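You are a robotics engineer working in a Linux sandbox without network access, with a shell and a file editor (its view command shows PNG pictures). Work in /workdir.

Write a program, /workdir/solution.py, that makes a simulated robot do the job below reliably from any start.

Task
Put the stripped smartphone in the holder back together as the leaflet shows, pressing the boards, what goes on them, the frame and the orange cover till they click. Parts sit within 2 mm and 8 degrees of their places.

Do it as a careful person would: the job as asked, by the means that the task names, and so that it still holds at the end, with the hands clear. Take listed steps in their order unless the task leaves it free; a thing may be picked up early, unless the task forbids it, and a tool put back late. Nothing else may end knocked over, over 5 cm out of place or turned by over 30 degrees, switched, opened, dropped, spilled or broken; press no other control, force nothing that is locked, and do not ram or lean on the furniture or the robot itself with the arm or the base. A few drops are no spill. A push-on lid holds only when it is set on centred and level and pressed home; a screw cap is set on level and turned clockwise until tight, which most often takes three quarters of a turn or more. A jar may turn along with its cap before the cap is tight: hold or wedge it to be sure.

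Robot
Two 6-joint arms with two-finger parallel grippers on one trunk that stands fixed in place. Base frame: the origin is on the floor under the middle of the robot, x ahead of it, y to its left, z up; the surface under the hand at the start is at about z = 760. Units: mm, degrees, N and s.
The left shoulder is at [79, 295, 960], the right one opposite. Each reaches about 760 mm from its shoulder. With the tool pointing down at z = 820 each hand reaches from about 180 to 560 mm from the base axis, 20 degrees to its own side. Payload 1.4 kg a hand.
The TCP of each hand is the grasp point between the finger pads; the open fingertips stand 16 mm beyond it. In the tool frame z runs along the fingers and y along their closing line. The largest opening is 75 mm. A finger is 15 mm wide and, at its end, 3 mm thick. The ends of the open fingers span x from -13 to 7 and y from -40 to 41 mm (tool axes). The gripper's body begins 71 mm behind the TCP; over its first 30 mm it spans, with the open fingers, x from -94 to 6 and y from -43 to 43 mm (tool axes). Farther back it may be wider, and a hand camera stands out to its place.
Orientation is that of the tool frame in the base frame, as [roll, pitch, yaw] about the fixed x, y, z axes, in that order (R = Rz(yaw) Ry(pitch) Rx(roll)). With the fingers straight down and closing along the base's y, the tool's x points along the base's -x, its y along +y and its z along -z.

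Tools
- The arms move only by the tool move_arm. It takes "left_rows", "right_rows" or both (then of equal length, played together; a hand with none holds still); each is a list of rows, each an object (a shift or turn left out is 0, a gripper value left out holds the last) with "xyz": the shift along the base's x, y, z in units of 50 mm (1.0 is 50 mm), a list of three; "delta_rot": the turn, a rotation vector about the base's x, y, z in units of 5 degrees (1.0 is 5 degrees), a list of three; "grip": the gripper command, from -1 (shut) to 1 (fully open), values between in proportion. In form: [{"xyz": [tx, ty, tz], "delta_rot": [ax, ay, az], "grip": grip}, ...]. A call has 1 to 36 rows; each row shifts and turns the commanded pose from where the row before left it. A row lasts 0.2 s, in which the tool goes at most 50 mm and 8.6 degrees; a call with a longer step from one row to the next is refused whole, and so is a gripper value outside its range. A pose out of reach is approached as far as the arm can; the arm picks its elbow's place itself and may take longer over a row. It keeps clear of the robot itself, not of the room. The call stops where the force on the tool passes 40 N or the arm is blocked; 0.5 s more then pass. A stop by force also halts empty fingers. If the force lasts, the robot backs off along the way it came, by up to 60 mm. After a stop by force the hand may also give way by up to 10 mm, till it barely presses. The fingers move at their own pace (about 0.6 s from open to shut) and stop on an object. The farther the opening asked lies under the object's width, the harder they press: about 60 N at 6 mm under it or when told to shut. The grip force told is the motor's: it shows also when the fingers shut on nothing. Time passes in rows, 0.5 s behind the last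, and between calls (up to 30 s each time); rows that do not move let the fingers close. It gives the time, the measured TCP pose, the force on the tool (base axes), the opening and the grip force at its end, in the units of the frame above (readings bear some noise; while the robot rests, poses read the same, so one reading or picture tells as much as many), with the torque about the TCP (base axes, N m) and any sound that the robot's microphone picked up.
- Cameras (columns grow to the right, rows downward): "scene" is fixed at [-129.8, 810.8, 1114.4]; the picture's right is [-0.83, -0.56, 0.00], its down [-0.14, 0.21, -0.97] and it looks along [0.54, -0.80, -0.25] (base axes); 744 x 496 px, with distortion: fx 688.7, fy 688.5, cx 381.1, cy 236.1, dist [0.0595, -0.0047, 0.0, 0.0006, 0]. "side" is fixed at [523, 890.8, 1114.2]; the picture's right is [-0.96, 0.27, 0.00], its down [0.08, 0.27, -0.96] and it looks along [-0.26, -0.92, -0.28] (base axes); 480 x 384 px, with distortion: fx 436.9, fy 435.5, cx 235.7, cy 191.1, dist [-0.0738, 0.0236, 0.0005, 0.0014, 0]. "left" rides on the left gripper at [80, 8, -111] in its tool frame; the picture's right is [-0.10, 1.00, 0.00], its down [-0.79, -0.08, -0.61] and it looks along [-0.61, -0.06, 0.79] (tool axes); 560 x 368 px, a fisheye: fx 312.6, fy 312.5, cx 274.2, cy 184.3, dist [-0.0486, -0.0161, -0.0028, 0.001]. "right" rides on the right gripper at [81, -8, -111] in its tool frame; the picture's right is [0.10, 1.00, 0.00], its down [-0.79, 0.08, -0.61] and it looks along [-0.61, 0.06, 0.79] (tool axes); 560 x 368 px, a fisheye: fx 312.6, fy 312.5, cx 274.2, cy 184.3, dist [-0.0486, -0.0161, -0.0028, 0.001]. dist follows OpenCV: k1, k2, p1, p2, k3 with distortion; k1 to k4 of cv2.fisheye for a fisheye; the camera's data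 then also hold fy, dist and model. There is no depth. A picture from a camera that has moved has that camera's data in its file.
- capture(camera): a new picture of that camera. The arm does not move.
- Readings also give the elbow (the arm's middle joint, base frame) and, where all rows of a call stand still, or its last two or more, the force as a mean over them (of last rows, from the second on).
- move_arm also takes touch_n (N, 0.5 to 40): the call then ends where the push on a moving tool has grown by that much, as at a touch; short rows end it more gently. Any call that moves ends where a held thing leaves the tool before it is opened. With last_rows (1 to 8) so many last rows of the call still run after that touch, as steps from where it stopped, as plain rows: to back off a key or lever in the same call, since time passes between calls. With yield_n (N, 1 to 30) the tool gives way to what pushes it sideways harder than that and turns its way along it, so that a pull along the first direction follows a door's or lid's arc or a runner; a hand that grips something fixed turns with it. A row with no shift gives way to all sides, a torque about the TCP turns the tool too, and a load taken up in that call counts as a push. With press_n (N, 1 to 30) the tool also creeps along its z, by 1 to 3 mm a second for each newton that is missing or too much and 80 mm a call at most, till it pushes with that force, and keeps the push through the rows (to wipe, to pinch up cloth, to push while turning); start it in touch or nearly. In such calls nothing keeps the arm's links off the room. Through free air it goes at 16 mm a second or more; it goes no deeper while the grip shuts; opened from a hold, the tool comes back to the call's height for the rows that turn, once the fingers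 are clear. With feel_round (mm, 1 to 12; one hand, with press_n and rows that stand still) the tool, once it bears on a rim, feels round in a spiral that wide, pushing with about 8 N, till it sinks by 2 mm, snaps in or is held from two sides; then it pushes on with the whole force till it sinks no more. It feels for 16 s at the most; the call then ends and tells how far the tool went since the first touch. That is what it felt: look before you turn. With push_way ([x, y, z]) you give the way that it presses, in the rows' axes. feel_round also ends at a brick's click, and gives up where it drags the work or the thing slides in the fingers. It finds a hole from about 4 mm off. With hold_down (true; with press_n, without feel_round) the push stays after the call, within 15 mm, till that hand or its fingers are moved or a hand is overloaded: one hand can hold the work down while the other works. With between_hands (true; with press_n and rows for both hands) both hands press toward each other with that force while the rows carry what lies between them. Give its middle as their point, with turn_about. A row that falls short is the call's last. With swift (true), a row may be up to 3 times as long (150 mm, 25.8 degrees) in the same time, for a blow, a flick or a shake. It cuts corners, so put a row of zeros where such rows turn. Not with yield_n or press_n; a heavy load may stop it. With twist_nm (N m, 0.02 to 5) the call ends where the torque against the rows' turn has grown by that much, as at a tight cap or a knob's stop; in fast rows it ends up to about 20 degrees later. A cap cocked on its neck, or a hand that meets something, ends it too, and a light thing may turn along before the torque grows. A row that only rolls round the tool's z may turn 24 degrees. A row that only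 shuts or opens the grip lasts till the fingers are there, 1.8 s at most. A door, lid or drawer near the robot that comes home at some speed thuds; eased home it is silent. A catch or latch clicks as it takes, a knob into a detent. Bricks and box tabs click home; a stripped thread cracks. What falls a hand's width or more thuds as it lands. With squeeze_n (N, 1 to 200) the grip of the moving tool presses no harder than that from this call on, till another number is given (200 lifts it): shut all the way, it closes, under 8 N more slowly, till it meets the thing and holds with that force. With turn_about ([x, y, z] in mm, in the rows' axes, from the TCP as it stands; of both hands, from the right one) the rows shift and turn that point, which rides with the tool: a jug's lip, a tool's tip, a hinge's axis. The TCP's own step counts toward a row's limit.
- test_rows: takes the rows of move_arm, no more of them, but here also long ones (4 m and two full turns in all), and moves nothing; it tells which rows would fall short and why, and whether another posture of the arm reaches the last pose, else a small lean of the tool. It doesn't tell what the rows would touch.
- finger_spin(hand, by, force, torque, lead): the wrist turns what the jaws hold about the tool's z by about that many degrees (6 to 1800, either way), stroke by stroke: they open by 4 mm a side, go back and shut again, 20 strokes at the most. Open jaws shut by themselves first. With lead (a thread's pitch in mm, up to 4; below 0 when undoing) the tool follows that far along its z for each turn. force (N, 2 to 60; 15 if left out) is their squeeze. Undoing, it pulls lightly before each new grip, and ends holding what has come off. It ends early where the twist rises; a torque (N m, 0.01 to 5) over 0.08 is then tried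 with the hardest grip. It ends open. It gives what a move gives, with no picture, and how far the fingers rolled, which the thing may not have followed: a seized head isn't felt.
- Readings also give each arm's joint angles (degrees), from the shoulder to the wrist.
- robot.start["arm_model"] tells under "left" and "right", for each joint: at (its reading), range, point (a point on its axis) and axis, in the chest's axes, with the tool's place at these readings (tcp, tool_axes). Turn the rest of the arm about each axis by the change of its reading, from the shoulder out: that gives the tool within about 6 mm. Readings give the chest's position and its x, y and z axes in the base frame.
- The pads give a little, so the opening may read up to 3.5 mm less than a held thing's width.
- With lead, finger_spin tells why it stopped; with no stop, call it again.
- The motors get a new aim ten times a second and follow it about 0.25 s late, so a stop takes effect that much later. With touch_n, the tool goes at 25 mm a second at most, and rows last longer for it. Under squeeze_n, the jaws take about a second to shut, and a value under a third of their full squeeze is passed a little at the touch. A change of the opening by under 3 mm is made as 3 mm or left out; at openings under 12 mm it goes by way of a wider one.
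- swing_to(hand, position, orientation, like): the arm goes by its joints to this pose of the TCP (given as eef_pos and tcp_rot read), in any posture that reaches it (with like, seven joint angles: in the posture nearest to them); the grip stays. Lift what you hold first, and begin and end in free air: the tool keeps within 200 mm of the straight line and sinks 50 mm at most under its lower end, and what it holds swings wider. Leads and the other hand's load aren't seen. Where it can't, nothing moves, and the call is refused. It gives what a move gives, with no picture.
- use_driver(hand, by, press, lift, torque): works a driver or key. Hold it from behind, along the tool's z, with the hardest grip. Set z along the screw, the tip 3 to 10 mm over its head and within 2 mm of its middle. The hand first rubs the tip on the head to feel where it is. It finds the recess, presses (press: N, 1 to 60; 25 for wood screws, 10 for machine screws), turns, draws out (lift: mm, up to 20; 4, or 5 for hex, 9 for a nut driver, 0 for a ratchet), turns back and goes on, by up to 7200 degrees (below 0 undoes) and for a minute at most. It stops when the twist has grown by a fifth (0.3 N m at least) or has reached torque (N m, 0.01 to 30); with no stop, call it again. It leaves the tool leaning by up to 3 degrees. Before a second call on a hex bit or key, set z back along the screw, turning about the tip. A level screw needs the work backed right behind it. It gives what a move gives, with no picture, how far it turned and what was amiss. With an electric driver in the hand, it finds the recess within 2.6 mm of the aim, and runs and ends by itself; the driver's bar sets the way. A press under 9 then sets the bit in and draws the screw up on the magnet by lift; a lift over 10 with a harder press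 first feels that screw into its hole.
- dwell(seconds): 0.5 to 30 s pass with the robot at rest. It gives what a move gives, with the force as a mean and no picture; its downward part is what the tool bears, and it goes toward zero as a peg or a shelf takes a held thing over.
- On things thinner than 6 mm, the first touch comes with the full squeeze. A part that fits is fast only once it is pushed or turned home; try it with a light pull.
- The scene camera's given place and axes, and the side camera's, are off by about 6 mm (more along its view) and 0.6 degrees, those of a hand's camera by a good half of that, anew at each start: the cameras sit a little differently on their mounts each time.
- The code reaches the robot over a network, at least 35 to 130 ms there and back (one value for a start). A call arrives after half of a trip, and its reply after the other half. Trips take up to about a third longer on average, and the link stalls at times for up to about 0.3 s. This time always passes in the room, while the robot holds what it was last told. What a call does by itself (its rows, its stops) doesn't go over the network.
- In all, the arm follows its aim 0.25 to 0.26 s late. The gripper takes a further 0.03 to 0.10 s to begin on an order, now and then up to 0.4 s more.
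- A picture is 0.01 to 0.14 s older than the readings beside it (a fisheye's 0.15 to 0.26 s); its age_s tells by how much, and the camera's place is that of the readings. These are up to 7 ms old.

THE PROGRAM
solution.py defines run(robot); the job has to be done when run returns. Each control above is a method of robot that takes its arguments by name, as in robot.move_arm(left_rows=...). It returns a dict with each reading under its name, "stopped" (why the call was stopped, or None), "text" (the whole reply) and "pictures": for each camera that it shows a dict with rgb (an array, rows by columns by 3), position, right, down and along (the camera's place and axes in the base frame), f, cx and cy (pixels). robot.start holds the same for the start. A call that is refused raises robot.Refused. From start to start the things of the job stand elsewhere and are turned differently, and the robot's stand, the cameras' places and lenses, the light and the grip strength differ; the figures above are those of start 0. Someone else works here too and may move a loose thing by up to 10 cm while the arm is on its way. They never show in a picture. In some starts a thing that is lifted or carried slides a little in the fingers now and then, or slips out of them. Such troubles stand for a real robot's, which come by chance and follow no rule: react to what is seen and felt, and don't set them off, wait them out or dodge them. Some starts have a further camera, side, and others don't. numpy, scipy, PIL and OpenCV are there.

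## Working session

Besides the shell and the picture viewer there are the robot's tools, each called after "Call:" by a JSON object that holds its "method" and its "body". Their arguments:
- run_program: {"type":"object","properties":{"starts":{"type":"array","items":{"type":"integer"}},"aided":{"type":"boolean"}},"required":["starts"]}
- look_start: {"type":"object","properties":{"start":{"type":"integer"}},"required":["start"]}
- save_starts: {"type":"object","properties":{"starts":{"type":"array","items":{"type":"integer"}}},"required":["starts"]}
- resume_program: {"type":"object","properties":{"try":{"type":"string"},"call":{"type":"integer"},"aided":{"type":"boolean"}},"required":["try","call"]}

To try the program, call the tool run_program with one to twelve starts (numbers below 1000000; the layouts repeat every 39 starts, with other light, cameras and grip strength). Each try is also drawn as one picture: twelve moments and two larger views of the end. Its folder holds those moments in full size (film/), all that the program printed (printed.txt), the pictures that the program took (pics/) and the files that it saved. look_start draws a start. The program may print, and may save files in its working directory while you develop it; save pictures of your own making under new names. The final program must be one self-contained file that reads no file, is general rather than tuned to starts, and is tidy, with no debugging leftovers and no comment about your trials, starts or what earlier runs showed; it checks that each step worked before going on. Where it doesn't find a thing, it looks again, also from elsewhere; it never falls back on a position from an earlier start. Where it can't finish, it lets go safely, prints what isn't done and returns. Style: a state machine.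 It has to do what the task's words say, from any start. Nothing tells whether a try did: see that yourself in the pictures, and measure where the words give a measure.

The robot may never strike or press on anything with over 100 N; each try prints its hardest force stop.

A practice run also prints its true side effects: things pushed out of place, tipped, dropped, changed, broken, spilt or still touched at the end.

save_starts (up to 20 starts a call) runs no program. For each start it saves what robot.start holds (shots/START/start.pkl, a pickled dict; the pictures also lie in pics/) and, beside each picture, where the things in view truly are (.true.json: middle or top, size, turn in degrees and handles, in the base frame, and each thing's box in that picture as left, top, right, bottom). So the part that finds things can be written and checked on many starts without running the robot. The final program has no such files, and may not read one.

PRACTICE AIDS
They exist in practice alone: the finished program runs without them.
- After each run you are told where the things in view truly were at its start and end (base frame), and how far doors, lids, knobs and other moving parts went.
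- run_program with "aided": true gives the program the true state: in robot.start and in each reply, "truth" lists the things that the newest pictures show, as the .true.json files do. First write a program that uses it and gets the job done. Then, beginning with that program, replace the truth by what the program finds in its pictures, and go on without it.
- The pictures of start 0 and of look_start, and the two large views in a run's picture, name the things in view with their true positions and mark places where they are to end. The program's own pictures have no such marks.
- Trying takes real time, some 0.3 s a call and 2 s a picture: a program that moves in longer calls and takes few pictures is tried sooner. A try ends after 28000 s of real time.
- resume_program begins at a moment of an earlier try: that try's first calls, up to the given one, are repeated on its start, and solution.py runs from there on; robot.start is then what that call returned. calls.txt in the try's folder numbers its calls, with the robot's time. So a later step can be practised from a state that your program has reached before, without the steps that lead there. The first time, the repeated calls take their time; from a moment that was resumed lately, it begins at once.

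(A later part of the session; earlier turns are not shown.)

```bash
cd /workdir/dev; cat src/35_find.py
```

```text
# ---------------------------------------------------------------- finding parts

def over_mat(points):
    """How far points lie within the mat's outline (negative outside)."""
    x, y = points[..., 0], points[..., 1]
    return np.minimum(np.minimum(x - MAT[0], MAT[1] - x), np.minimum(y - MAT[2], MAT[3] - y))


def over_holder(point, margin=0.0):
    return bool(np.all(np.abs(point[:2]) < np.array(HOLDER[:2]) + margin))


class Drawing:
    """How a part at a pose looks from a place; project gives the pixels of points."""

    def __init__(self, part, placed, eye, project, margin):
        pixels = project(apply(placed, part.points))
        self.corner = np.floor(pixels.min(0)).astype(int) - margin
        self.size = np.ceil(pixels.max(0)).astype(int) + margin + 1 - self.corner
        self.fine = 3 if self.size.max() < 80 else 1
        pixels = np.rint(16 * ((pixels - self.corner + 0.5) * self.fine - 0.5)).astype(np.int32)
        self.faces = np.zeros(self.size[::-1] * self.fine, np.uint8)      # the face at each spot, counted from one
        sights = apply(inverse(placed), eye) - part.points[part.starts[:-1]]
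        for face in np.flatnonzero((sights * part.normals).sum(1) > 0):
            cv2.fillPoly(self.faces, [pixels[part.starts[face]:part.starts[face + 1]]],
                         int(face) + 1 if part.paints[face] else 0, shift=4)

    def painted(self, values, blur):
        """The picture of a row of values for each face, blurred like a camera's."""
        image = np.vstack([0 * values[0], values]).astype(np.float32)[self.faces]
        return cv2.GaussianBlur(cv2.resize(image, self.size, interpolation=cv2.INTER_AREA), (0, 0), blur)


class Backdrop(enum.Enum):
    """What a part is seen against."""
    BENCH, PHONE, ANYTHING = range(3)


def compare(view, seen, part, placed, shifts, backdrop=Backdrop.BENCH):
    """The evidence in a view for a part at a pose moved by each of these shifts, and how much of it is seen.

    It is the mean log odds of its pixels against their showing the backdrop; without one, their mean likeness.
    On the bench, pixels close round it that don't look like the bench speak against it.
    """
    middle, on_bench = apply(placed, part.middle), backdrop is Backdrop.BENCH
    centre = view.pixels(middle + np.pad(shifts, ((1, 0), (0, 3 - shifts.shape[1]))))
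    scale = view.focal[0] / np.linalg.norm(middle - view.eye)
    drawing = Drawing(part, placed, view.eye, view.pixels, round(3 * scale) + 2)
    columns, rows = (start + np.arange(size) for start, size in zip(drawing.corner, drawing.size))
    bare, plain = view.bare if on_bench else (np.full_like(view.shades, 0.7), None)
    ground = bare.take(rows, 0, mode="clip").take(columns, 1, mode="clip")
    lit = np.clip((part.normals @ placed[2, :3] - 0.15) / 0.7, 0, 1)[:, None]
    shine = part.looks[:, 3:]
    aside = 0.19 - 0.12 * shine + (0.13 + 0.14 * shine) * cv2.mean(ground)[:3]      # the light on upright faces
    doubt = lit * (0.13 + 0.12 * shine) + (1 - lit) * 0.35 + 0.6 * lit * (1 - lit)
    image = drawing.painted(np.hstack([part.looks[:, :3] * (lit + (1 - lit) * aside), 0 * lit + 1, doubt]), 0.9)
    if over_mat(apply(placed, part.corners)).max() < 1 and over_mat(middle + unit(view.eye - middle)) > over_mat(middle):
        image *= ~view.mat.take(rows, 0, mode="clip").take(columns, 1, mode="clip")[..., None]      # it lies behind the mat's edge
    share = image[..., 3:4]
    expected = tint(image[..., :3] + (1 - share) * ground)
    slope = cv2.magnitude(*(cv2.Sobel(expected, -1, *way, ksize=1) for way in ((1, 0), (0, 1))))
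    spread = cv2.magnitude((image[..., 4:] + 0.15 * (1 - share)) * np.float32([1, 0.2, 0.14]), 0.3 * slope)
    stride = 1 + int(math.sqrt(share.sum() / 250))
    chosen = (rows[:, None] % stride == 0) & (columns % stride == 0)
    inner = chosen & (share[..., 0] > (0.4 if on_bench else 0.8))
    offsets = np.rint(centre[1:] - centre[0]).astype(int)

    def spots(where):
        v, u = np.nonzero(where)
        return np.ravel_multi_index((rows[v] + offsets[:, 1:], columns[u] + offsets[:, :1]), seen.shape, "clip")

    at = spots(inner)
    change, spread = view.tints.reshape(-1, 3).take(at, 0) - expected[inner], spread[inner]
    shown, count, clutter = seen.take(at), max(inner.sum(), 1), 0
    if backdrop is Backdrop.PHONE:      # the hand shades the phone, and the phone shines
        spread = spread * np.float32([SHADE, 1, 1])
        like = 0.45 * np.log(0.1 + likeness(change, spread) / spread.prod(1) / (150 + view.usual.take(at)))
    elif on_bench:
        like = 0.45 * np.log(0.1 + likeness(change, spread) / spread.prod(1) / (150 + 3000 * plain.take(at)))
        outside = cv2.distanceTransform(np.uint8(share < 0.3), cv2.DIST_L2, 3)
        about = spots(chosen & (outside > 1.5) & (outside < 1.5 + 2.5 * scale))
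        clutter = (1.0 if part.small else 0.4) * (seen.take(about) * np.maximum(1 - 3 * plain.take(about), 0)).sum(1)
    else:
        like = likeness(change, spread)
    return ((shown * like).sum(1) - clutter) / count, shown.sum(1) / count


SHADE = 1.5  # dev


class Chart:
    """The whole bench from straight above, pieced together from many views."""

    CELL, ORIGIN, HEIGHT = 2.0, np.array([-226.0, -380.0]), 4.0

    def __init__(self, sights):
        x, y = np.arange(self.ORIGIN[0], 104, self.CELL), np.arange(self.ORIGIN[1], -self.ORIGIN[1], self.CELL)
        grid = np.stack(np.broadcast_arrays(x[:, None], y[None], self.HEIGHT), -1)
        total, mixed = 1e-9, 0.0
        for view, seen in sights:
            pixels = view.pixels(grid)
            layers = view.colours(pixels, np.dstack([view.tints, 1 - view.bare[1]]).astype(np.float32))
            weight = view.colours(pixels, np.float32(seen)) * (200 / np.linalg.norm(grid - view.eye, axis=2)[..., None]) ** 6
            total, mixed = total + weight, mixed + weight * layers
        self.seen = total[..., 0] > 0.002
        self.tints, self.strange = np.float32(mixed / total)[..., :3], np.float32((mixed / total)[..., 3] * self.seen)

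    def peaks(self, scores, least, apart, count):
        """The cells with the highest scores."""
        scores, cells = scores.copy(), []
        while len(cells) < count and scores.max() > least:
            cells.append(np.unravel_index(scores.argmax(), scores.shape))
            cv2.circle(scores, tuple(map(int, cells[-1][::-1])), round(apart / self.CELL), -1.0, -1)
        return cells

    def specks(self, count):
        """Where something small may lie."""
        smooth = cv2.GaussianBlur(self.strange, (0, 0), 4 / self.CELL)
        xx, xy, yy = (cv2.Sobel(smooth, -1, *order, ksize=3) for order in ((2, 0), (1, 1), (0, 2)))
        roundness = -(xx + yy) / 2 - 0.8 * np.hypot((xx - yy) / 2, xy)
        return [self.ORIGIN + self.CELL * np.array(cell) for cell in self.peaks(roundness, 0.035, 9, count)]

    def likely_lies(self, part):
        """Where a large part may lie, and at which bearings."""
        paints, scores = {paint for paint in part.paints if paint}, []
        layers = [np.float32(self.seen * (2 * likeness(self.tints - tint(paint.rgb), (0.3, 0.06, 0.045)) + self.strange - 1.5))
                  for paint in paints] + [-0.5 * self.strange]
        bearings = np.arange(0, 360 / part.symmetry, 12)
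        for bearing in bearings:
            drawing = Drawing(part, turn("z", bearing), 1e5 * UP, lambda points: points[:, 1::-1] / self.CELL, 4)
            masks = [drawing.painted(np.equal(part.paints, paint)[:, None], 0.3) for paint in paints]
            outside = cv2.distanceTransform(np.uint8(sum(masks) < 0.3), cv2.DIST_L2, 3)
            score = sum(cv2.filter2D(layer, -1, mask, anchor=(-drawing.corner).tolist(), borderType=cv2.BORDER_CONSTANT)
                        for layer, mask in zip(layers, masks + [np.float32((outside > 1.5) & (outside < 3.5))]))
            scores.append(score / np.sum(masks))
        return [(self.ORIGIN + self.CELL * np.array(cell), bearings[np.argmax(scores, 0)[cell]])
                for cell in self.peaks(np.max(scores, 0), -0.3, 0.7 * part.radius, 3)]


def levels_at(part, place, reach):
    """The heights of what may bear a part near a place; None stands for leaning on the mat's edge."""
    depth = over_mat(np.asarray(place))
    return ([0.0] * int(depth > -reach) + [TABLE_Z] * int(depth < reach - min(part.half))
            + [None] * int(-part.radius - reach < depth < reach) + [STAND_Z] * int(part.on_stand and depth > 0))


def resting(part, facing, place, level):
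    """The pose of a part with this rotation whose middle is over a place."""
    rotation, corners = facing[:3, :3], part.corners - part.middle
    if level is None:
        beyond = np.array([MAT[0] - place[0], place[0] - MAT[1], MAT[2] - place[1], place[1] - MAT[3]])
        outward = np.array([[-1, 0, 0], [1, 0, 0], [0, -1, 0], [0, 1, 0]])[beyond.argmax()]
        extent, thickness, tilt = (corners @ rotation.T @ outward).max(), (corners @ rotation[2]).max(), 0.0
        for _ in range(4):
            tilt = min(50 * DEG, math.atan2(-TABLE_Z, beyond.max() + extent * math.cos(tilt) - thickness * math.sin(tilt)))
        rotation, level = spin(np.cross(UP, outward), tilt) @ rotation, TABLE_Z
    return shift(place[0], place[1], level - (corners @ rotation[2]).min()) @ pose(rotation) @ shift(*-part.middle)


@dataclass
class Find:
    score: float
    pose: np.ndarray
    level: float


def sights_of(views, hidden):
    """Each view with the pixels in which it shows the bench, and not one of these things."""
    return [(view, view.free & view.bench & ~view.behind(hidden)) for view in views]


def best_sights(sights, part, place, count=3):
    ring = np.array([[place[0] + x, place[1] + y, 3.0] for x, y in itertools.product(np.linspace(-0.6, 0.6, 3) * part.radius, repeat=2)])
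    merits = [view.shows(view.pixels(ring), seen).mean() * (200 / np.linalg.norm(view.eye - ring[4])) ** 2 for view, seen in sights]
    return [sights[i] for i in np.argsort(merits)[::-1][:count] if merits[i] > 0.25 * max(merits) > 0]


def search(sights, part, around, reach, bearings, swing, facing, level, hopeless=-math.inf):
    """The best pose of a part within reach of a place and within a swing of these bearings, and the evidence for it."""
    step = np.clip(min(part.half) / 3, 1.4, 4)
    spread = step * np.arange(-(reach // step), reach // step + 1)
    shifts = np.stack(np.meshgrid(spread, spread), -1).reshape(-1, 2)
    fine = np.stack(np.meshgrid(*[np.linspace(-1, 1, 5)] * 2), -1).reshape(-1, 2)
    around = np.array(around[:2], float)
    for some, slack in ((1, 0.4), (2, 0.2), (4, 0)):
        poses = [resting(part, turn("z", bearing) @ facing, around, level) for bearing in bearings]
        scores, shares = np.array([np.sum([compare(*sight, part, placed, shifts) for sight in sights[:some]], axis=0)
                                   for placed in poses]).swapaxes(0, 1)
        scores /= np.maximum(shares, 0.8)
        bonus = 0.1 * part.on_stand * np.cos(part.symmetry * DEG * np.array([[heading(placed)] for placed in poses]))
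        scores += bonus
        i, j = np.unravel_index(scores.argmax(), scores.shape)
        around += shifts[j]
        found = Find(scores[i, j], shift(*shifts[j]) @ poses[i], level)
        if found.score < hopeless - slack:
            break
        bearings, shifts = bearings[i] + swing * np.array([-0.67, 0, 0.67]), step * fine
        step, swing = step / 2.5, swing / 3
    if len(sights) > 1 and found.score > hopeless - 0.25:      # each view may be a little off
        shifts = 1.8 * fine
        scores, shares = np.array([compare(*sight, part, found.pose, shifts) for sight in sights[:4]]).swapaxes(0, 1)
        best = np.arange(len(scores)), (scores - 0.025 * (shifts ** 2).sum(1)).argmax(1)
        found.score = (scores - 0.025 * (shifts ** 2).sum(1))[best].sum() / max(shares[best].sum(), 0.8) + bonus[i, 0]
    depth = over_mat(around)
    if level == 0 and depth < -1.5 or level is None and depth > 2.5 or level == TABLE_Z and depth > 2 - min(*part.half, part.height / 2):
        found.score -= 0.3      # it couldn't lie so
    return found


def search_lies(sights, part, place, bearing, least, prejudice):
    """The best way for a part to lie near a place; the plain ways are preferred, upright by so much."""
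    best, reach = Find(least, None, None), 5 if part.small else 10
    for facing, level in itertools.product(part.facings(prejudice < math.inf), levels_at(part, place, reach) if sights else []):
        span = 360 / part.symmetry if abs(facing[2, 2]) > 0.5 else 360
        bearings, swing = (np.arange(0, span, 30), 15) if part.small else (bearing + np.array([-6, 0, 6]), 3)
        find = search(sights, part, place, reach, bearings, swing, facing, level, best.score)
        find.score -= (prejudice if facing[2, 2] < 0.5 else 0) + min(0.08, prejudice) * (level is None)
        find.score -= 0.2 * (part.on_stand and level != STAND_Z)
        if DEBUG > 1: print("     ", part.name, place, facing[2, :3], level, round(find.score, 2))  # dev
        best = max(best, find, key=lambda f: f.score)
    return best


def silhouette(part, placed):
    """A part's corners, with a margin."""
    return apply(placed, part.corners + np.sign(part.corners - part.middle) * [1, 1, 0.4] * (1.2 + part.radius / 30))


def on_stand(part, placed):
    return part.on_stand and bool(abs(placed[2, 3] - STAND_Z) < 1)


SURVEY_ROUNDS = ((0.6, False, math.inf), (0.45, True, math.inf), (-0.4, True, 0.15))


def take_stock(views, parts, hidden, shunned, rounds, near=None):
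    """Finds these parts in the views, anywhere or near a place; shunned are (part, place) pairs that have proved wrong.

    Each round has the least score that counts, whether small parts are sought, and the prejudice for upright ones.
    """
    found, hidden = {}, list(hidden)
    for least, small, prejudice in rounds:
        missing = [part for part in parts if part not in found and (small or not part.small)]
        if not missing:
            continue
        sights, offers = sights_of(views, hidden), []
        chart = Chart(sights)
        specks = [(place, 0) for place in chart.specks(len(missing) + 7)]
        for part in missing:
            lies = specks if part.small else chart.likely_lies(part)
            if near is not None:
                lies = [lie for lie in lies if np.linalg.norm(lie[0] - near) < 15] or [(near, 0)] * int(part.small)
            for place, bearing in lies:
                find = search_lies(best_sights(sights, part, place), part, place, bearing, least, prejudice)
                find.score -= 0.3 * sum(other is part and np.linalg.norm(place - at) < 10 for other, at in shunned)
                if DEBUG and find.pose is not None: print(prejudice, part.name, place, round(find.score, 2), find.level, find.pose[2, :3])  # dev
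                offers += [(find, part)] * int(find.score > least)
        for find, part in sorted(offers, key=lambda offer: -offer[0].score):
            plumb = apply(find.pose, part.middle) + np.outer(np.arange(-9, 10), UP)
            if part not in found and all(gap_to(plumb, [(other.pose, p.blocks)]) > 1 for p, other in found.items()):
                found[part] = find
                hidden += [silhouette(part, find.pose)] + [apply(find.pose, part.stand_corners)] * on_stand(part, find.pose)
    return found


DEBUG, DUMP = False, []  # dev


def fit_part(views, part, start, information, reaches=(3, 2, 1.5), expected=None):
    sights = [(view, part.edges_from(apply(inverse(start), view.eye))) for view in views]
    return fit_edges(sights, start, information, reaches, expected)


def lying(placed, rise, tilt):
    """Information matrix of a part that lies on something, with its height and tilt known so well."""
    to_outer = np.kron(np.eye(2), placed[:3, :3])
    return to_outer.T @ certainty((2, 2, rise), (tilt, tilt, 8)) @ to_outer


def lies_flat(placed):
    return np.abs(placed[2, :3]).max() > math.cos(1.5 * DEG)


def lies_plainly(part, placed):
    """Upright and, if it is small, clear of the mat's edge."""
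    return placed[2, 2] > math.cos(1.5 * DEG) and (not part.small or over_mat(placed[:3, 3]) > 6)


def fit_lying(views, part, start):
    """The pose of a part on the bench, from a rough one."""
    if not lies_flat(start):
        return fit_part(views, part, start, lying(start, 1.2, 8 if part.small else 3), (4, 3, 2, 1.5)).pose
    flat = fit_part(views, part, start, lying(start, 0.03, 0.05))
    free = flat if part.small else fit_part(views, part, flat.pose, lying(start, 2, 3), (6, 4, 2.5, 1.5))
    return free.pose if free.matched > 1.15 * flat.matched + 5 else flat.pose


def resemblance(views, part, placed):
    """From 0 to 1: how well the pictures' colours match those of a part at a pose."""
    like, seen = np.sum([compare(view, view.free, part, placed, np.zeros((1, 2)), Backdrop.ANYTHING) for view in views], axis=0)[:, 0]
    return like / (seen + 1e-6)


def best_fit(views, part, expected, information, nudges):
    """The best of several edge fits, begun at these shifts from where a part is expected."""
    fits = [fit_part(views, part, expected @ shift(*nudge), information, (2.5, 1.5, 1.5), expected) for nudge in nudges]
    for fit in fits:
        fit.resemblance = resemblance(views, part, fit.pose)
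    return max(fits, key=lambda f: (f.share + 0.1) * (f.resemblance + 0.1) * (1 - 0.01 * apart(expected, f.pose)[0] ** 2))


def evidence_on_phone(views, part, placed, shifts=np.zeros((1, 3))):
    scores, shares = np.sum([compare(view, view.free, part, placed, shifts, Backdrop.PHONE) for view in views], axis=0)
    return scores / np.maximum(shares, 0.8)


def find_on_phone(views, part, expected, reach=9.0):
    """A part that lies as expected on the phone, or within reach of there and a little higher; gives its fit and a score."""
    step, swing = np.clip(min(part.half) / 3, 1.3, 3), min(15, 120 / part.radius)
    spread = step * np.arange(-(reach // step), reach // step + 1)
    shifts = np.array(list(itertools.product(spread, spread, (0, 1.2, 2.4, 4))))
    bearings = [bearing for bearing in swing * np.arange(-3, 4) if -180 < bearing * part.symmetry <= 180]
    poses = [expected @ turn("z", bearing) for bearing in bearings]
    scores = np.array([evidence_on_phone(views, part, placed, shifts) for placed in poses])
    starts = [expected]
    for _ in range(3):
        i, j = np.unravel_index(scores.argmax(), scores.shape)
        starts.append(shift(*shifts[j]) @ poses[i])
        scores[max(i - 1, 0):i + 2, np.linalg.norm(shifts - shifts[j], axis=1) < 1.5 * step] = -math.inf
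    fits = [fit_part(views, part, start, certainty(1.5, min(8, 100 / part.radius)), (3, 2, 1.5, 1.5)) for start in starts]
    scores = [evidence_on_phone(views, part, fit.pose)[0] + fit.share for fit in fits]
    if DEBUG: print([(round(s, 2), round(f.share, 2), tw(inverse(expected) @ f.pose).round(1).tolist()) for s, f in zip(scores, fits)])  # dev
    return fits[np.argmax(scores)], max(scores)
```

```bash
cd /workdir/dev; cat src/25_parts.py; cat aid.py; cat build.py
```

```text
# ---------------------------------------------------------------- the parts
# A part's frame has its origin under its middle and, once it is seated, the mat frame's axes.

class Paint(enum.Enum):
    """Red, green and blue in the light from above, with the mat as the standard; then how much it shines."""
    RED = (1.17, 0.5, 0.45, 0)
    AMBER = (1.3, 0.85, 0.5, 0.3)
    ORANGE = (1.43, 0.72, 0.38, 0)
    YELLOW = (1.33, 1.13, 0.53, 0)
    GREEN = (0.53, 0.77, 0.57, 0.9)
    BLUE = (0.55, 0.68, 1.0, 0.3)
    NAVY = (0.6, 0.66, 0.76, 0.9)
    BLACK = (0.39, 0.39, 0.42, 0.4)
    GLASS = (0.47, 0.45, 0.44, 1)
    GREY = (0.62, 0.64, 0.67, 0)
    MESH = (0.77, 0.74, 0.68, 0.25)
    WHITE = (1.52, 1.5, 1.42, 0)
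    STEEL = (1.02, 1.0, 0.95, 0.5)
    SILVER = (1.55, 1.52, 1.45, 0.9)
    GOLD = (1.4, 1.17, 0.6, 1)

    @property
    def rgb(self):
        return np.array(self.value[:3])


@dataclass
class Shape:
    """A block, a disc or a flat patch on a part; one without paint is a hole."""
    size: tuple
    z: tuple
    paint: Paint
    at: tuple = (0.0, 0.0)
    corner: float = 0.0
    solid: bool = True

    def covers(self, points, margin=0.0):
        beyond = np.abs(points[:, :2] - self.at) - np.array(self.size) / 2 + self.corner
        return np.linalg.norm(np.maximum(beyond, 0), axis=1) + np.minimum(beyond.max(1), 0) < self.corner + margin

    def rim(self, gap):
        """Points round its outline, and their outward normals."""
        flat, points, normals = np.array(self.size) / 2 - self.corner, [], []
        trim = 0 if self.corner else 0.9
        for normal in np.array([[1, 0], [0, 1], [-1, 0], [0, -1]]):
            across = normal[::-1] * [-1, 1]
            out, half = abs(flat @ normal), abs(flat @ across)
            if half > trim:
                for along in np.linspace(trim - half, half - trim, max(2, int(2 * half / gap))):
                    points.append((out + self.corner) * normal + along * across)
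                    normals.append(normal)
            count = math.ceil(self.corner * math.pi / 2 / gap)
            for angle in (np.arange(count) + 0.5) * math.pi / 2 / max(count, 1):
                normals.append(normal * math.cos(angle) + across * math.sin(angle))
                points.append(out * normal + half * across + self.corner * normals[-1])
        return np.array(points) + self.at, np.column_stack([normals, np.zeros(len(normals))])

    def faces(self):
        """Its faces' outlines and normals, the top last."""
        corners = np.array([(1, 1), (-1, 1), (-1, -1), (1, -1), (1, 1)]) * (np.array(self.size) / 2 - self.corner) + self.at
        ring = []
        for quarter, (a, b) in enumerate(zip(corners, corners[1:])):
            angles = (quarter + np.linspace(0, 1, 4 if self.corner else 1)[::-1]) * math.pi / 2
            arc = (a + self.corner * np.column_stack([np.cos(angles), np.sin(angles)]))[::-1]
            count = math.ceil(np.linalg.norm(b - a) / 20)
            ring += [*arc[:-1], *(arc[-1] + (b - a) * i / count for i in range(count))]
        low, high = (np.column_stack([ring, np.full(len(ring), z)]) for z in self.z)
        for i in range(len(ring)) if self.solid else ():
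            yield np.array([low[i - 1], low[i], high[i], high[i - 1]]), unit(np.cross(low[i] - low[i - 1], UP))
        if self.solid:
            yield low, -UP
        yield high, UP


def patch(size, z, paint, at=(0.0, 0.0), corner=0.0):
    return Shape(size, (z, z), paint, at, corner, False)


def spot(width, z, paint, at=(0.0, 0.0)):
    return patch((width, width), z, paint, at, width / 2)


def socket(size, at, board):
    """The low wall round a seat on a board."""
    return [Shape((size[0] + 2.5, size[1] + 2.5), (2, 3.1), Paint.STEEL, at), patch(size, 2.85, board, at)]


@dataclass
class Grip:
    """Two opposite faces: their normal's axis, their middle, how far apart and how long and high they are."""
    axis: int
    middle: tuple
    width: float
    length: float
    z: tuple
    floor: float        # the fingers stay this far over the part's underside at its seat
    cost: float = 0.0


class Guide(enum.Enum):
    """What leads a part into its seat; the value is the way to draw its low corner, outwards or inwards."""
    POCKET = 1
    NOTHING = 0
    LID = -1


class Part:
    """A part with its seat (on the phone or on a board), the height of the rim round that, and where to press it."""

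    def __init__(self, name, shapes, seat, symmetry, rim, grips=None, floor=0.0, on=None, guide=Guide.POCKET,
                 clicks=True, press=(0, 0, 0), on_stand=False, thin=False, slack=2.6):
        self.name, self.shapes, self.symmetry, self.on, self.clicks = name, shapes, symmetry, on, clicks
        self.seat, self.rim, self.guide, self.on_stand = shift(*seat), rim, guide, on_stand
        self.press_at, self.press_opening = np.array(press[:2], float), press[2]
        solids = [shape for shape in shapes if shape.solid]
        self.half = np.max([np.abs(s.at) + np.array(s.size) / 2 for s in solids], axis=0)
        self.height = max(s.z[1] for s in solids)
        self.radius = np.linalg.norm(self.half)
        self.small, self.long, self.shell = self.radius < 12, max(self.half) > 30, self.radius > 60
        self.shortfall = guide.value * np.minimum(slack, 0.52 * self.half)      # of its low corner, as it is set down
        self.thin = thin        # it doesn't stand out of the fingers far enough to be pressed home in them
        self.middle = np.array([0, 0, self.height / 2])
        self.corners = np.array(list(itertools.product(*zip(-self.half, self.half), (0, self.height))))
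        self.skirt = np.array([[*point, min(self.height, 3)] for point in Shape(2 * self.half, (0, 0), None).rim(1.5)[0]])
        self.stand = np.array([[*-np.maximum(self.half - 2.5, 3), -STAND_Z], [*np.maximum(self.half - 2.5, 3), -0.5]])
        self.stand_corners = np.array(list(itertools.product(*self.stand.T)))
        self.blocks = np.array([[[*(s.at + k * np.array(s.size) / 2), z] for k, z in zip((-1, 1), s.z)] for s in solids])
        self.grips = grips or [Grip(axis, (0, 0), 2 * self.half[axis], 2 * self.half[1 - axis], (0, self.height), floor)
                               for axis in (0, 1) if 2 * self.half[axis] < FULL_OPENING - 10]
        self.edges = np.vstack([rows for shape in shapes for rows in self.edges_of(shape)])
        outlines, normals, self.paints = zip(*((*face, shape.paint) for shape in shapes for face in shape.faces()))
        self.points, self.normals = np.vstack(outlines), np.array(normals)
        self.starts = np.cumsum([0, *map(len, outlines)])       # where each face's outline begins among the points
        self.looks = np.array([paint.value if paint else (0, 0, 0, 0) for paint in self.paints])

    def edges_of(self, shape):
        points, outward = shape.rim(1.2 if self.radius < 20 else 2.0)
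        below = [s.paint for s in self.shapes[:self.shapes.index(shape)] if s.covers(np.array([shape.at]))[0]]
        step = unit(shape.paint.rgb - below[-1].rgb) if below and shape.paint and below[-1] else ANY
        each = np.ones((len(points), 1))
        along = np.cross(UP, outward)
        body, facing = shape.solid and shape.z[0] == 0, outward - 0.25 * UP
        yield np.hstack([points, each * shape.z[1], along, -outward, each * step, each * UP, facing if body else each * UP])
        if body:
            yield np.hstack([points, each * shape.z[0], along, each * UP, each * ANY, facing, facing])
            yield np.hstack([points, each * shape.z[0], along, -outward, each * ANY, each * -UP, each * -UP])

    def edges_from(self, eye):
        """The edges that the part itself doesn't hide from a place in its frame."""
        points = self.edges[:, None, :3]
        way = unit(eye - points) + 1e-9
        inset = np.array([0.5, 0.5, 0.3])
        a, b = (self.blocks[:, 0] + inset - points) / way, (self.blocks[:, 1] - inset - points) / way
        hidden = np.maximum(np.minimum(a, b).max(2), 0.6) < np.maximum(a, b).min(2)
        return self.edges[~hidden.any(1)]

    def turns(self):
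        """The turns about its z that leave it as it is."""
        return [turn("z", 360 * i / self.symmetry) for i in range(self.symmetry)]

    def facings(self, odd):
        """The rotations that lay it upright each way round or, for a small part and if odd ones are wanted, on any face."""
        if not self.small:
            return [turn("z", angle) for angle in range(0, 360 // self.symmetry, 90 if np.ptp(self.half) < 5 else 180)]
        return [np.eye(4)] + ([turn("x", 90), turn("x", 180)] + [turn("y", 90)] * (self.symmetry < 4)) * odd


def make_parts():
    """The parts in the leaflet's order."""
    p = Paint
    loose = dict(rim=2.1, floor=3.0, clicks=False)
    logic = Part("logic board", [
        Shape((50, 34.5), (0, 2), p.NAVY), *socket((13.1, 15.2), (13.15, -7.85), p.NAVY),
        *socket((15.2, 14.2), (-11.5, -6.7), p.NAVY), *socket((10.2, 10.2), (12.0, 10.7), p.NAVY),
        *socket((12.2, 12.2), (-12.5, 10.2), p.NAVY),
        *[Shape((3.5, 12.05), (2, 6.55), p.STEEL, (x, 0.1)) for x in (-23.27, 23.27)]],
        (0, 30.7, FLOOR_Z), 1, 2.1, on_stand=True,
        grips=[Grip(0, (0, 0.1), 50, 12, (2, 6.5), 3.0)] + [Grip(1, (x, 0.1), 12, 3.5, (2, 6.5), 3.4, 3) for x in (-23.3, 23.3)])
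    charging = Part("charging board", [
        Shape((28.1, 21.3), (0, 2), p.GREEN), *socket((12.2, 18.3), (-7.02, -0.36), p.GREEN),
        Shape((7, 6.85), (2, 5.55), p.SILVER, (6.75, -7.9))],
        (-5.6, -53.5, FLOOR_Z), 1, 2.1, on_stand=True, press=(-1, 2, 0),
        grips=[Grip(axis, (6.75, -7.9), 7, 7, (2, 5.5), floor) for axis, floor in ((0, 3.3), (1, 2.7))])
    return [
        Part("headphone module", [Shape((7.9, 12.9), (0, 5.7), p.WHITE),
                                  *[patch((5.85, 1.55), 5.9, p.GOLD, (0, y)) for y in (-3.63, 0, 3.63)]],
             (17, 57.8, FLOOR_Z), 2, **loose),
        Part("selfie camera", [Shape((9.1, 9.1), (0, 5.0), p.AMBER), spot(5.85, 5.25, p.GLASS)],
             (-17, 59.5, FLOOR_Z), 4, **loose),
        Part("earpiece", [Shape((13.95, 6.95), (0, 4.95), p.BLACK), patch((11.4, 4.9), 5.15, p.RED)],
             (0, 61, FLOOR_Z), 2, **loose),
        Part("vibration motor", [Shape((9.85, 9.85), (0, 5.1), p.SILVER, corner=4.925), spot(6.6, 5.25, p.BLUE)],
             (17.5, -55.5, FLOOR_Z), 12, **loose),
        charging, logic,
        Part("sim reader", [Shape((13.1, 15.1), (0, 3.7), p.WHITE), patch((7.9, 8.9), 3.9, p.RED),
                            patch((4.7, 5.3), 3.95, p.GOLD)],
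             (13.15, -7.85, 2), 2, 1.6, floor=2.1, on=logic, on_stand=True, thin=True),
        Part("shield can", [Shape((15.0, 14.05), (0, 3.7), p.GOLD)],
             (-11.6, -8.2, 2), 2, 1.6, floor=2.1, on=logic, on_stand=True, thin=True),
        Part("wide camera", [Shape((10, 10), (0, 5.85), p.BLACK), spot(5.8, 6.5, p.BLUE), spot(2.8, 6.5, p.GLASS)],
             (12.0, 10.7, 2), 4, 1.6, floor=2.8, on=logic),
        Part("main camera", [Shape((11.9, 11.9), (0, 6.75), p.SILVER), spot(9.65, 7.15, p.GLASS)],
             (-12.5, 10.2, 2), 4, 1.6, floor=3.4, on=logic),
        Part("loudspeaker", [Shape((11.9, 18), (0, 5.2), p.GREY), patch((8.5, 13.3), 5.6, p.MESH)],
             (-6.7, -0.6, 2), 2, 1.6, floor=2.8, on=charging),
        Part("battery", [Shape((48, 52), (0, 5.85), p.WHITE), patch((48, 4.4), 5.9, p.YELLOW, (0, 23.8))],
             (0, -15.1, FLOOR_Z), 1, **loose),
        Part("link strip", [Shape((7.2, 60.2), (4.3, 5.27), p.AMBER),
                            *[Shape((6.3, 5.1), (0, 5.55), p.SILVER, (0, y)) for y in (-33.33, 33.33)]],
             (1.4, -14.7, FLOOR_Z + 2), 2, 1.6, guide=Guide.NOTHING, press=(0, 0, 64),
             thin=True, grips=[Grip(0, (0, 0), 7, 30, (4.3, 5.3), 2.7)]),
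        Part("connector clip", [Shape((18.6, 9.1), (1.4, 2.35), p.STEEL),
                                *[Shape((5.6, 8.9), (0, 3.6), p.STEEL, (x, 0)) for x in (-12.1, 12.1)],
                                *[spot(1.85, 3.7, p.BLACK, (x, 0)) for x in (-12.0, 12.0)]],
             (1.4, -11.7, 5.7), 2, 0.8, floor=1.0, on=logic, guide=Guide.NOTHING, on_stand=True),
        Part("mid frame", [Shape((55.6, 137), (0, 10.5), p.GREY, corner=7.2), patch((53, 53.9), 10.5, None, (0, -14.95)),
                           patch((36.6, 13.4), 10.7, p.WHITE, (0, 23.66)), spot(10.7, 10.5, None, (-12.5, 40.75)),
                           spot(8.7, 10.5, None, (12.1, 41.25))],
             (0, 0, FLOOR_Z), 1, 4.0, floor=4.0, press=(0, -13, 66), slack=1.5),
        Part("rear cover", [Shape((59.05, 140), (0, 10.3), p.ORANGE, corner=9.3),
                            patch((41.9, 17.9), 10.7, p.BLACK, (0, 40.73), 5.2)],
             (0, 0, FLOOR_Z + 1), 1, 7.0, floor=4.0, guide=Guide.LID, press=(0, 0, 40), slack=1.9)]
"""dev: Job with a chosen subset of parts and true poses in place of the first survey"""
from pre import *
from t_plan import true_pose
import traceback
class Aided(Job):
    only=None;cheat=True;limit=2400;most=6
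    @property
    def due(s):
        if s.robot.t>s.limit: return None
        return next((p for p in s.bench.parts if p not in s.bench.seated and p not in s.skipped and (s.only is None or p.name.split()[0] in s.only)),None)
    skipped=()
    def setback(s,then):
        if s.part and s.setbacks[s.part]>=s.most and not s.arm.gripped and 'board' not in s.part.name:
            P('SKIP',s.part.name);s.skipped+=(s.part,);s.arm.lift(10) if apply(s.arm.hand,TIP)[2]<45 else 0;return State.NEXT
        return Job.setback(s,then)
    def survey(s):
        if s.surveys or not s.cheat: return Job.survey(s)
        s.surveys=1;TR=truth(devrun.startno())
        for p in s.bench.parts:
            q,tilt=true_pose(p,TR)
            if tilt>60: q=resting(p,q@turn('x',90 if tilt<130 else 180),q[:2,3],q[2,3])
            elif tilt>2: q=resting(p,q,q[:2,3],None)
            s.bench.note(p,q)
        s.doubtful={p for p,q in s.bench.poses.items() if q[2,2]<.999};return State.NEXT
def go(robot,cls=None,**kw):
    job=(cls or Aided)(devrun.Rec(robot));job.__dict__.update(kw)
    try: job.run()
    except Exception: P(traceback.format_exc());print('CRASH',traceback.format_exc()[-300:])
    P('END t',job.robot.t,'cpu',time.process_time(),'setbacks',{p and p.name:n for p,n in job.setbacks.items() if n});flush()
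class Odd(Aided):
    cheat=False
    def __init__(s,robot):
        Aided.__init__(s,robot);TR=truth(devrun.startno());s.only=[]
        for p in s.bench.parts:
            t=[t for n,t in TR.items() if n.endswith(p.name)][0]
            if t['tilt']>9 or p.small and (over_mat(t['w'])<7 or t['tilt']>2): s.only.append(p.name.split()[0])
        P('ODD',s.only)
    def insert(s):
        s.skipped+=(s.part,);P('DONE',s.part.name);s.hold=replace(s.hold,laid=None);return State.LAY_DOWN
"""build.py [out]: joins src into one file without the dev lines"""
import glob,re,sys,ast
head='''"""Puts a stripped smartphone back together with a two-armed robot.

The hands' cameras find the mat, the holder and the parts. Each picture of the bench also teaches a
filter where the soft arm truly is. Each part is picked, if need be laid down and picked anew till it
is upright and handy, drawn into a corner of its seat, pressed home, and checked by eye and ear.
"""
'''
text=head+''.join(open(f).read() for f in sorted(glob.glob('src/*.py')))
text=''.join(l for l in text.splitlines(True) if not re.search(r'#\s*dev\s*$',l))
text=re.sub(r'\n{4,}','\n\n\n',text)
tree=ast.parse(text)
names=[n.id for n in ast.walk(tree) if isinstance(n,ast.Name) and isinstance(n.ctx,ast.Load)]+[n.attr for n in ast.walk(tree) if isinstance(n,ast.Attribute) and isinstance(n.ctx,ast.Load)]
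defs={n.name for n in ast.walk(tree) if isinstance(n,(ast.FunctionDef,ast.ClassDef))}|{n.id for n in ast.walk(tree) if isinstance(n,ast.Name) and isinstance(n.ctx,ast.Store)}|{n.attr for n in ast.walk(tree) if isinstance(n,ast.Attribute) and isinstance(n.ctx,ast.Store)}|{a.asname or a.name for n in ast.walk(tree) if isinstance(n,(ast.Import,ast.ImportFrom)) for a in n.names}
print('unused:',sorted(d for d in defs if d not in names and not d.startswith('_') and d.upper() not in names))
import builtins
args={a.arg for n in ast.walk(tree) if isinstance(n,ast.arguments) for a in n.args+n.kwonlyargs+[x for x in(n.vararg,n.kwarg) if x]}|{n.name for n in ast.walk(tree) if isinstance(n,ast.ExceptHandler)}
print('undefined:',sorted({n.id for n in ast.walk(tree) if isinstance(n,ast.Name) and isinstance(n.ctx,ast.Load)}-defs-args-set(dir(builtins))))
print(len(text.splitlines()),'lines; longest',max(map(len,text.splitlines())))
open(sys.argv[1] if len(sys.argv)>1 else '/tmp/built.py','w').write(text)
```

```bash
cd /workdir/dev; cat src/10_geometry.py | sed -n 1,106p; sed -n 1,109p src/20_shapes.py
```

```text
import contextlib
import copy
import enum
import functools
import itertools
import math
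from collections import Counter
from dataclasses import dataclass, replace

import cv2
import numpy as np
from scipy.ndimage import gaussian_filter
from scipy.spatial.transform import Rotation

cv2.setNumThreads(1)
DEG = math.pi / 180


# ---------------------------------------------------------------- geometry

def pose(rotation=None, place=(0, 0, 0)):
    m = np.eye(4)
    if rotation is not None:
        m[:3, :3] = rotation
    m[:3, 3] = place
    return m


def shift(x=0.0, y=0.0, z=0.0):
    return pose(None, (x, y, z))


def inverse(m):
    return pose(m[:3, :3].T, -m[:3, :3].T @ m[:3, 3])


def apply(m, points):
    return np.asarray(points, float) @ m[:3, :3].T + m[:3, 3]


def spin(axis, angle):
    """Rotation matrix about a unit axis (radians)."""
    x, y, z = axis
    c, s = math.cos(angle), math.sin(angle)
    t = 1 - c
    return np.array([[t * x * x + c, t * x * y - s * z, t * x * z + s * y],
                     [t * x * y + s * z, t * y * y + c, t * y * z - s * x],
                     [t * x * z - s * y, t * y * z + s * x, t * z * z + c]])


def turn(axis, degrees):
    """Pose that turns about the x, y or z axis."""
    return pose(spin(np.eye(3)["xyz".index(axis)], degrees * DEG))


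def from_vector(vector):
    angle = math.sqrt(vector @ vector)
    return spin(vector / angle, angle) if angle > 1e-12 else np.eye(3)


def to_vector(rotation):
    return cv2.Rodrigues(np.ascontiguousarray(rotation))[0].ravel() if np.trace(rotation) < 2.99 else \
        0.5 * np.array([rotation[2, 1] - rotation[1, 2], rotation[0, 2] - rotation[2, 0],
                        rotation[1, 0] - rotation[0, 1]]) * (1 + (3 - np.trace(rotation)) / 6)


def from_twist(twist):
    return pose(from_vector(twist[3:]), twist[:3])


def to_twist(m):
    return np.concatenate([m[:3, 3], to_vector(m[:3, :3])])


def miss_between(a, b):
    """The shift and turn that lead from one pose to another, in the outer frame's axes."""
    return np.concatenate([b[:3, 3] - a[:3, 3], to_vector(b[:3, :3] @ a[:3, :3].T)])


def apart(a, b):
    """Distance (mm) and angle (degrees) between two poses."""
    twist = to_twist(inverse(a) @ b)
    return np.linalg.norm(twist[:3]), np.linalg.norm(twist[3:]) / DEG


def heading(m):
    return math.atan2(m[1, 0], m[0, 0]) / DEG


def unit(vector):
    vector = np.asarray(vector, float)
    return vector / (np.linalg.norm(vector, axis=-1, keepdims=True) + 1e-12)


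def certainty(mm, degrees):
    """Information matrix of a pose that is known to within these spreads."""
    spread = np.concatenate([np.broadcast_to(mm, 3), np.broadcast_to(degrees, 3) * DEG])
    return np.diag(spread ** -2.0)


FINGERS_DOWN = pose(np.diag([-1.0, 1.0, -1.0]))


def hand_pose(place, bearing=0.0, lean=0.0):
    """The hand with its fingers closing level, leaning its tips out towards a bearing."""
    return shift(*place) @ turn("z", bearing) @ turn("y", -lean) @ FINGERS_DOWN


# ---------------------------------------------------------------- edge models
# An edge model has a row for each sample point: place, direction, the way into the face that it
# bounds, the colour step expected on entering that face (zero: any), and the normals of the two
# faces that meet there.

UP = np.array([0.0, 0.0, 1.0])
ANY = (0, 0, 0)
BLUE, YELLOW, DARK, WOOD = np.array([[45, 130, 160], [200, 160, 40], [65, 65, 68], [150, 115, 50.0]])


def edge(a, b, inward, step=ANY, faces=(UP, UP), gap=2.0, trim=1.0):
    a, b = np.array(a, float), np.array(b, float)
    length = np.linalg.norm(b - a)
    trim = min(trim, length / 3)
    along = np.linspace(trim, length - trim, max(2, round((length - 2 * trim) / gap) + 1))
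    rest = np.concatenate([unit(b - a), inward, unit(step), *faces])
    return np.hstack([a + along[:, None] * unit(b - a), np.tile(rest, (len(along), 1))])


def outline(x0, x1, y0, y1, z, step=ANY, gap=2.0, trim=1.0):
    """The four edges of a level rectangle."""
    more = dict(step=step, gap=gap, trim=trim)
    return np.vstack([edge((x0, y0, z), (x0, y1, z), (1, 0, 0), **more),
                      edge((x1, y0, z), (x1, y1, z), (-1, 0, 0), **more),
                      edge((x0, y0, z), (x1, y0, z), (0, 1, 0), **more),
                      edge((x0, y1, z), (x1, y1, z), (0, -1, 0), **more)])


def moved(edges, m):
    vectors = edges.reshape(-1, 6, 3).copy()
    vectors[:, [0, 1, 2, 4, 5]] = vectors[:, [0, 1, 2, 4, 5]] @ m[:3, :3].T
    vectors[:, 0] += m[:3, 3]
    return vectors.reshape(-1, 18)


# ---------------------------------------------------------------- the bench
# The mat frame has its origin on the mat under the holder's middle, x away from the robot,
# y along the phone towards its camera end and z up.

TABLE_Z, TABLE_EDGE, STAND_Z = -6.0, -220.0, 6.8
MAT = (-190.2, 79.9, -330.8, 330.8)
JAWS = [(30.9, 35.95, -21.25, 21.25), (-35.95, -30.9, -21.25, 21.25),
        (-16.3, 16.3, 71.5, 76.53), (-16.3, 16.3, -76.53, -71.5)]
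JAW_Z = 19.3
HOLDER = (39.92, 88.0, 15.58)
FLOOR_Z = 19.5
TRAVEL_Z = 68.0
MAT_HEIGHT = 760 - TABLE_Z       # over the floor, roughly
STAND_FRONT, STAND_TOP, PILLAR = 167.0, 855.0, 85.0     # the robot's stand and the radius of a shoulder on it
LEAFLET_FOOT, LEAFLET_NORMAL, LEAFLET_SPAN = np.array([83.0, 0, -3]), np.array([-0.866, 0, 0.5]), (-170, 260)
HOLDER_CORNERS = np.array([[x * sx, y * sy, z] for sx, sy in itertools.product((-1, 1), (-1, -0.3, 0.3, 1))
                           for x, y, z in ((41, 89, 0), (41, 89, 16), (36, 77, 22))])
KNOB_CORNERS = np.array(list(itertools.product((-10, 10), (-112, -88), (0, 19))), float)
BENCH_AREA, WOOD_AREA = ((shift(z=TABLE_Z), (x, 200, -450, 450)) for x in (TABLE_EDGE, -30))
MAT_AREA, HOLDER_AREA = (np.eye(4), MAT), (shift(z=FLOOR_Z), (-34, 34, -76, 76))
LEAFLET_AREAS = [(shift(LEAFLET_FOOT[0]) @ turn("y", -tilt), (-2, 400, LEAFLET_SPAN[0] - 4, LEAFLET_SPAN[1] + 4)) for tilt in (0, 60)]


def bench_edges():
    x, y, z = HOLDER
    x0, x1, y0, y1 = MAT
    rows = [outline(*jaw, JAW_Z, YELLOW - DARK, gap=1.5) for jaw in JAWS]
    for inward, a, b in (((-1, 0, 0), (x, -y, z), (x, y, z)), ((0, 1, 0), (-x, -y, z), (x, -y, z)),
                         ((0, -1, 0), (-x, y, z), (x, y, z))):
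        rows.append(edge(a, b, inward, DARK - BLUE, (np.array(inward),) * 2, gap=3.0, trim=3.0))
    for inward, a, b, beyond in (((-1, 0, 0), (x1, y0, 0), (x1, y1, 0), WOOD),
                                 ((1, 0, 0), (x0, y0, 0), (x0, y1, 0), DARK),
                                 ((0, 1, 0), (x0, y0, 0), (x1, y0, 0), DARK),
                                 ((0, -1, 0), (x0, y1, 0), (x1, y1, 0), DARK)):
        rows.append(edge(a, b, inward, BLUE - beyond, gap=7.0, trim=15.0))
    return np.vstack(rows)


BENCH_EDGES = bench_edges()

# ---------------------------------------------------------------- the hand
# In the tool frame the straight side of the fingers faces the camera (+x), and they flare out
# on the other side.

TIP_Z, TIP_HALF, TIP_THICK = 15.9, 6.0, 2.7
TIP = np.array([0, 0, TIP_Z])
FULL_OPENING = 75.0
WRIST, WRIST_LINK = np.array([-44, 0, -166.3]), 74.0      # where the last two axes meet, and how far behind the one before lies
HAND_HULL = np.array([[x, y, z] for x, z, half in ((6, -58, 55), (-94, -60, 55), (-98, -130, 45), (-90, -200, 50),
                                                   (0, -200, 50), (102, -110, 24), (82, -92, 24))
                      for y in (-half, half)])
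FINGER_SECTIONS = [(TIP_Z, -TIP_HALF, TIP_THICK), (1, -18, 5.2), (-12.3, -30, 7.5), (-28, -48, 14), (-45, -70, 21),
                   (-60, -90, 23)]      # z, the flared side's x, thickness


def finger_corners(opening, side):
    return np.array([[x, side * (opening / 2 + y), z] for z, back, thick in FINGER_SECTIONS
                     for x in (TIP_HALF, back) for y in (0, thick)])


def finger_edges(opening):
    rows = []
    for side in (-1, 1):
        inner_tip, outer_tip, knee, root, back_tip, flare = (np.array([
            [5.7, 0, 14.75], [6.06, 2.69, 15.44], [6.18, 7.51, -12.28], [6.26, 21.08, -45], [-6.18, -0.1, 13.95],
            [-30.9, 0.78, -14]]) + [0, opening / 2, 0]) * [1, side, 1]
        front, inner = np.eye(3)[0], np.array([0, -side, 0])
        for a, b, inward, face in ((outer_tip, knee, inner, front), (knee, root, inner, front),
                                   (inner_tip, outer_tip, -UP, front), (inner_tip, back_tip, -UP, inner),
                                   (back_tip, flare, front, inner)):
            rows.append(edge(a, b, inward, (-0.4, -1, -1), (face, face), gap=1.6, trim=1.5))
    return np.vstack(rows)
```

```bash
cd /workdir/dev; cat pre.py devrun.py ed.py lg sm.py bias.py
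```

```text
import sys; sys.path.insert(0,'/workdir/dev')
import devrun,pickle,time
from truth import truth
S=devrun.load(); globals().update({k:v for k,v in S.__dict__.items() if not k.startswith('__')})
np.set_printoptions(precision=2,suppress=True,linewidth=200)
_f={}
def P(*a):
    if 'log' not in _f: _f['log']=open('log.txt','w')
    print(*[round(x,2) if isinstance(x,float) else x for x in a],file=_f['log'],flush=True)
def tw(m): return to_twist(m)*[1,1,1,57.3,57.3,57.3]
OUT=[]
def flush(n=0):
    if 'v' not in _f: _f['v']=open('views2.pkl','wb')
    while len(OUT)>n: v=OUT.pop(0);pickle.dump({k:x for k,x in v.__dict__.items() if k not in('tints','fit','free','bare','shades','mat','bench','usual')}|{'free':np.packbits(v.free),'share':v.fit.share,'matched':v.fit.matched},_f['v'])
    _f['v'].flush()
def keep(v,job):
    v.tag=(job.arm.name,job.part and job.part.name);v.n=getattr(v,'n',job.robot.n);v.held=job.held if job.arm.gripped else None;v.mount=job.arm.mount;OUT.append(v);flush(3)
    if v.fit.share<.45: P('  (bench share',v.fit.share,v.fit.matched,'call',v.n,')')
S.log,S.keep,S.tw,S.time,S.DEV_CHECK=P,keep,tw,time,False
def loadviews(run):
    f=open(f'/workdir/runs/{run}/views2.pkl','rb');out=[]
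    while True:
        try: d=pickle.load(f)
        except EOFError: return out
        v=View.__new__(View);v.__dict__.update({k:x for k,x in d.items() if k not in('mat','bench','bare')});v.free=np.unpackbits(v.free).reshape(v.rgb.shape[:2])>0;out.append(v)
"""dev harness: loads src/*.py into one namespace, records every call"""
import glob,pickle,os,time,sys,traceback
sys.path.insert(0,'/workdir/dev')
def load(d='/workdir/dev/src'):
    import types
    m=types.ModuleType('sol');sys.modules['sol']=m
    for f in sorted(glob.glob(d+'/*.py')): exec(compile(open(f).read(),f,'exec'),m.__dict__)
    return m
class Rec:
    def __init__(s,robot):
        s.robot=robot;s.start=robot.start;s.Refused=robot.Refused;s.n=0;s.f=open('rec.pkl','wb');s.put('start',{},robot.start);s.t=0;s.truth=robot.start.get('truth')
    def put(s,name,kw,r): pickle.dump((name,kw,r),s.f);s.f.flush()
    def __getattr__(s,name):
        def call(**kw):
            s.n+=1
            try: r=getattr(s.robot,name)(**kw)
            except s.Refused as e: s.put(name,kw,{'refused':str(e)}); raise
            s.t=r.get('t',s.t);s.put(name,kw,r)
            if r.get('truth'): s.truth=r['truth']
            return r
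        return call
def records(run):
    f=open(f'/workdir/runs/{run}/rec.pkl','rb')
    while True:
        try: yield pickle.load(f)
        except EOFError: return
def startno(): return int(os.getcwd().split('start')[-1].split('_')[0])
class Stub:
    def __init__(s,start): s.start={k:v for k,v in start.items()}
def sub(f,a,b):
    import glob
    f=glob.glob(f'/workdir/dev/src/{f}*')[0];s=open(f).read();assert s.count(a)==1,(f,s.count(a),a);open(f,'w').write(s.replace(a,b))
def cut(f,a,b,new=''):
    """replace from marker a up to (not including) marker b"""
    import glob
    f=glob.glob(f'/workdir/dev/src/{f}*')[0];s=open(f).read();assert s.count(a)==1,(f,s.count(a),a);i=s.index(a);j=s.index(b,i+1) if b else len(s);open(f,'w').write(s[:i]+new+s[j:])
#!/bin/bash
# lg RUN [from-regex] [lines]
sed -n "/${2:-CALIB}/,\$p" /workdir/runs/$1/log.txt | grep -v "== NEXT" | sed 's/ cpu [0-9]*//; s/  */ /g; s/\[ /[/g' | head -${3:-400}
"""sm.py 'RUN*' [part]: one line a run: for each part the states it went through and its time"""
import sys,glob,re
ab=dict(PICK='p',INSERT='I',CHECK='c',PRESS='P',RUB='R',LAY_DOWN='L',EXAMINE='E',SURVEY='S',RECOVER='X',PLAN='',NEXT='',FINISH='F',REVIEW='V',CALIBRATE='')
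for d in sorted(glob.glob('/workdir/runs/'+sys.argv[1])):
    out=[];cur=None
    for l in open(d+'/log.txt'):
        m=re.match(r'== (\w+) (.*) t ([\d.]+)',l)
        if m:
            st,p,t=m[1],m[2][:4],float(m[3])
            if st=='NEXT': continue
            if p!=cur: out.append([p,'',t]);cur=p
            out[-1][1]+=ab.get(st,st[0].lower())
        elif l.startswith('TROUBLE'): out[-1][1]+='!'
        elif l.startswith('SKIP'): out[-1][1]+='#'
        elif l.startswith('END'): out.append(['end','',float(l.split()[2])])
    print(d.split('start')[-1],' '.join(f'{a[0]}:{a[1]}({b[2]-a[2]:.0f})' if a[1] not in('pIc','pIcPc') or b[2]-a[2]>110 else a[0][:2] for a,b in zip(out,out[1:]) if a[0]!='None'))
"""bias.py RUN..: reading less summed command, at the calls that only move the fingers, and over each release"""
import sys,numpy as np,devrun
from scipy.spatial.transform import Rotation as R
np.set_printoptions(precision=1,suppress=True,linewidth=200)
for run in sys.argv[1:]:
    aim={};H=[];print(run)
    for n,(name,kw,r) in enumerate(devrun.records(run)):
        if name=='start': aim={a:np.array(r[a+'_eef_pos']) for a in('left','right')};continue
        if name!='move_arm' or 'refused' in r: continue
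        a='left' if 'left_rows' in kw else 'right';rows=kw[a+'_rows'];d=50*np.sum([x['xyz'] for x in rows],0);p=np.array(r[a+'_eef_pos'])
        aim[a]=p.copy() if r['stopped'] else aim[a]+d
        H.append((n,p,p-aim[a],np.array(r[a+'_force']),r['stopped'],d))
        if kw.get('squeeze_n')==10 and len(H)>5 and H[-3][5][2]>8:
            print(' ',n,a[0],f"x{p[0]:.0f} elbow {r[a+'_joint angles'][3]:.0f}",'ease d',H[-3][5][2].round(),'rise',*[(h[1]-H[-4][1])[[0,2]] for h in H[-3:]],'off aim',H[-1][2],'Fz',H[-4][3][2])
```

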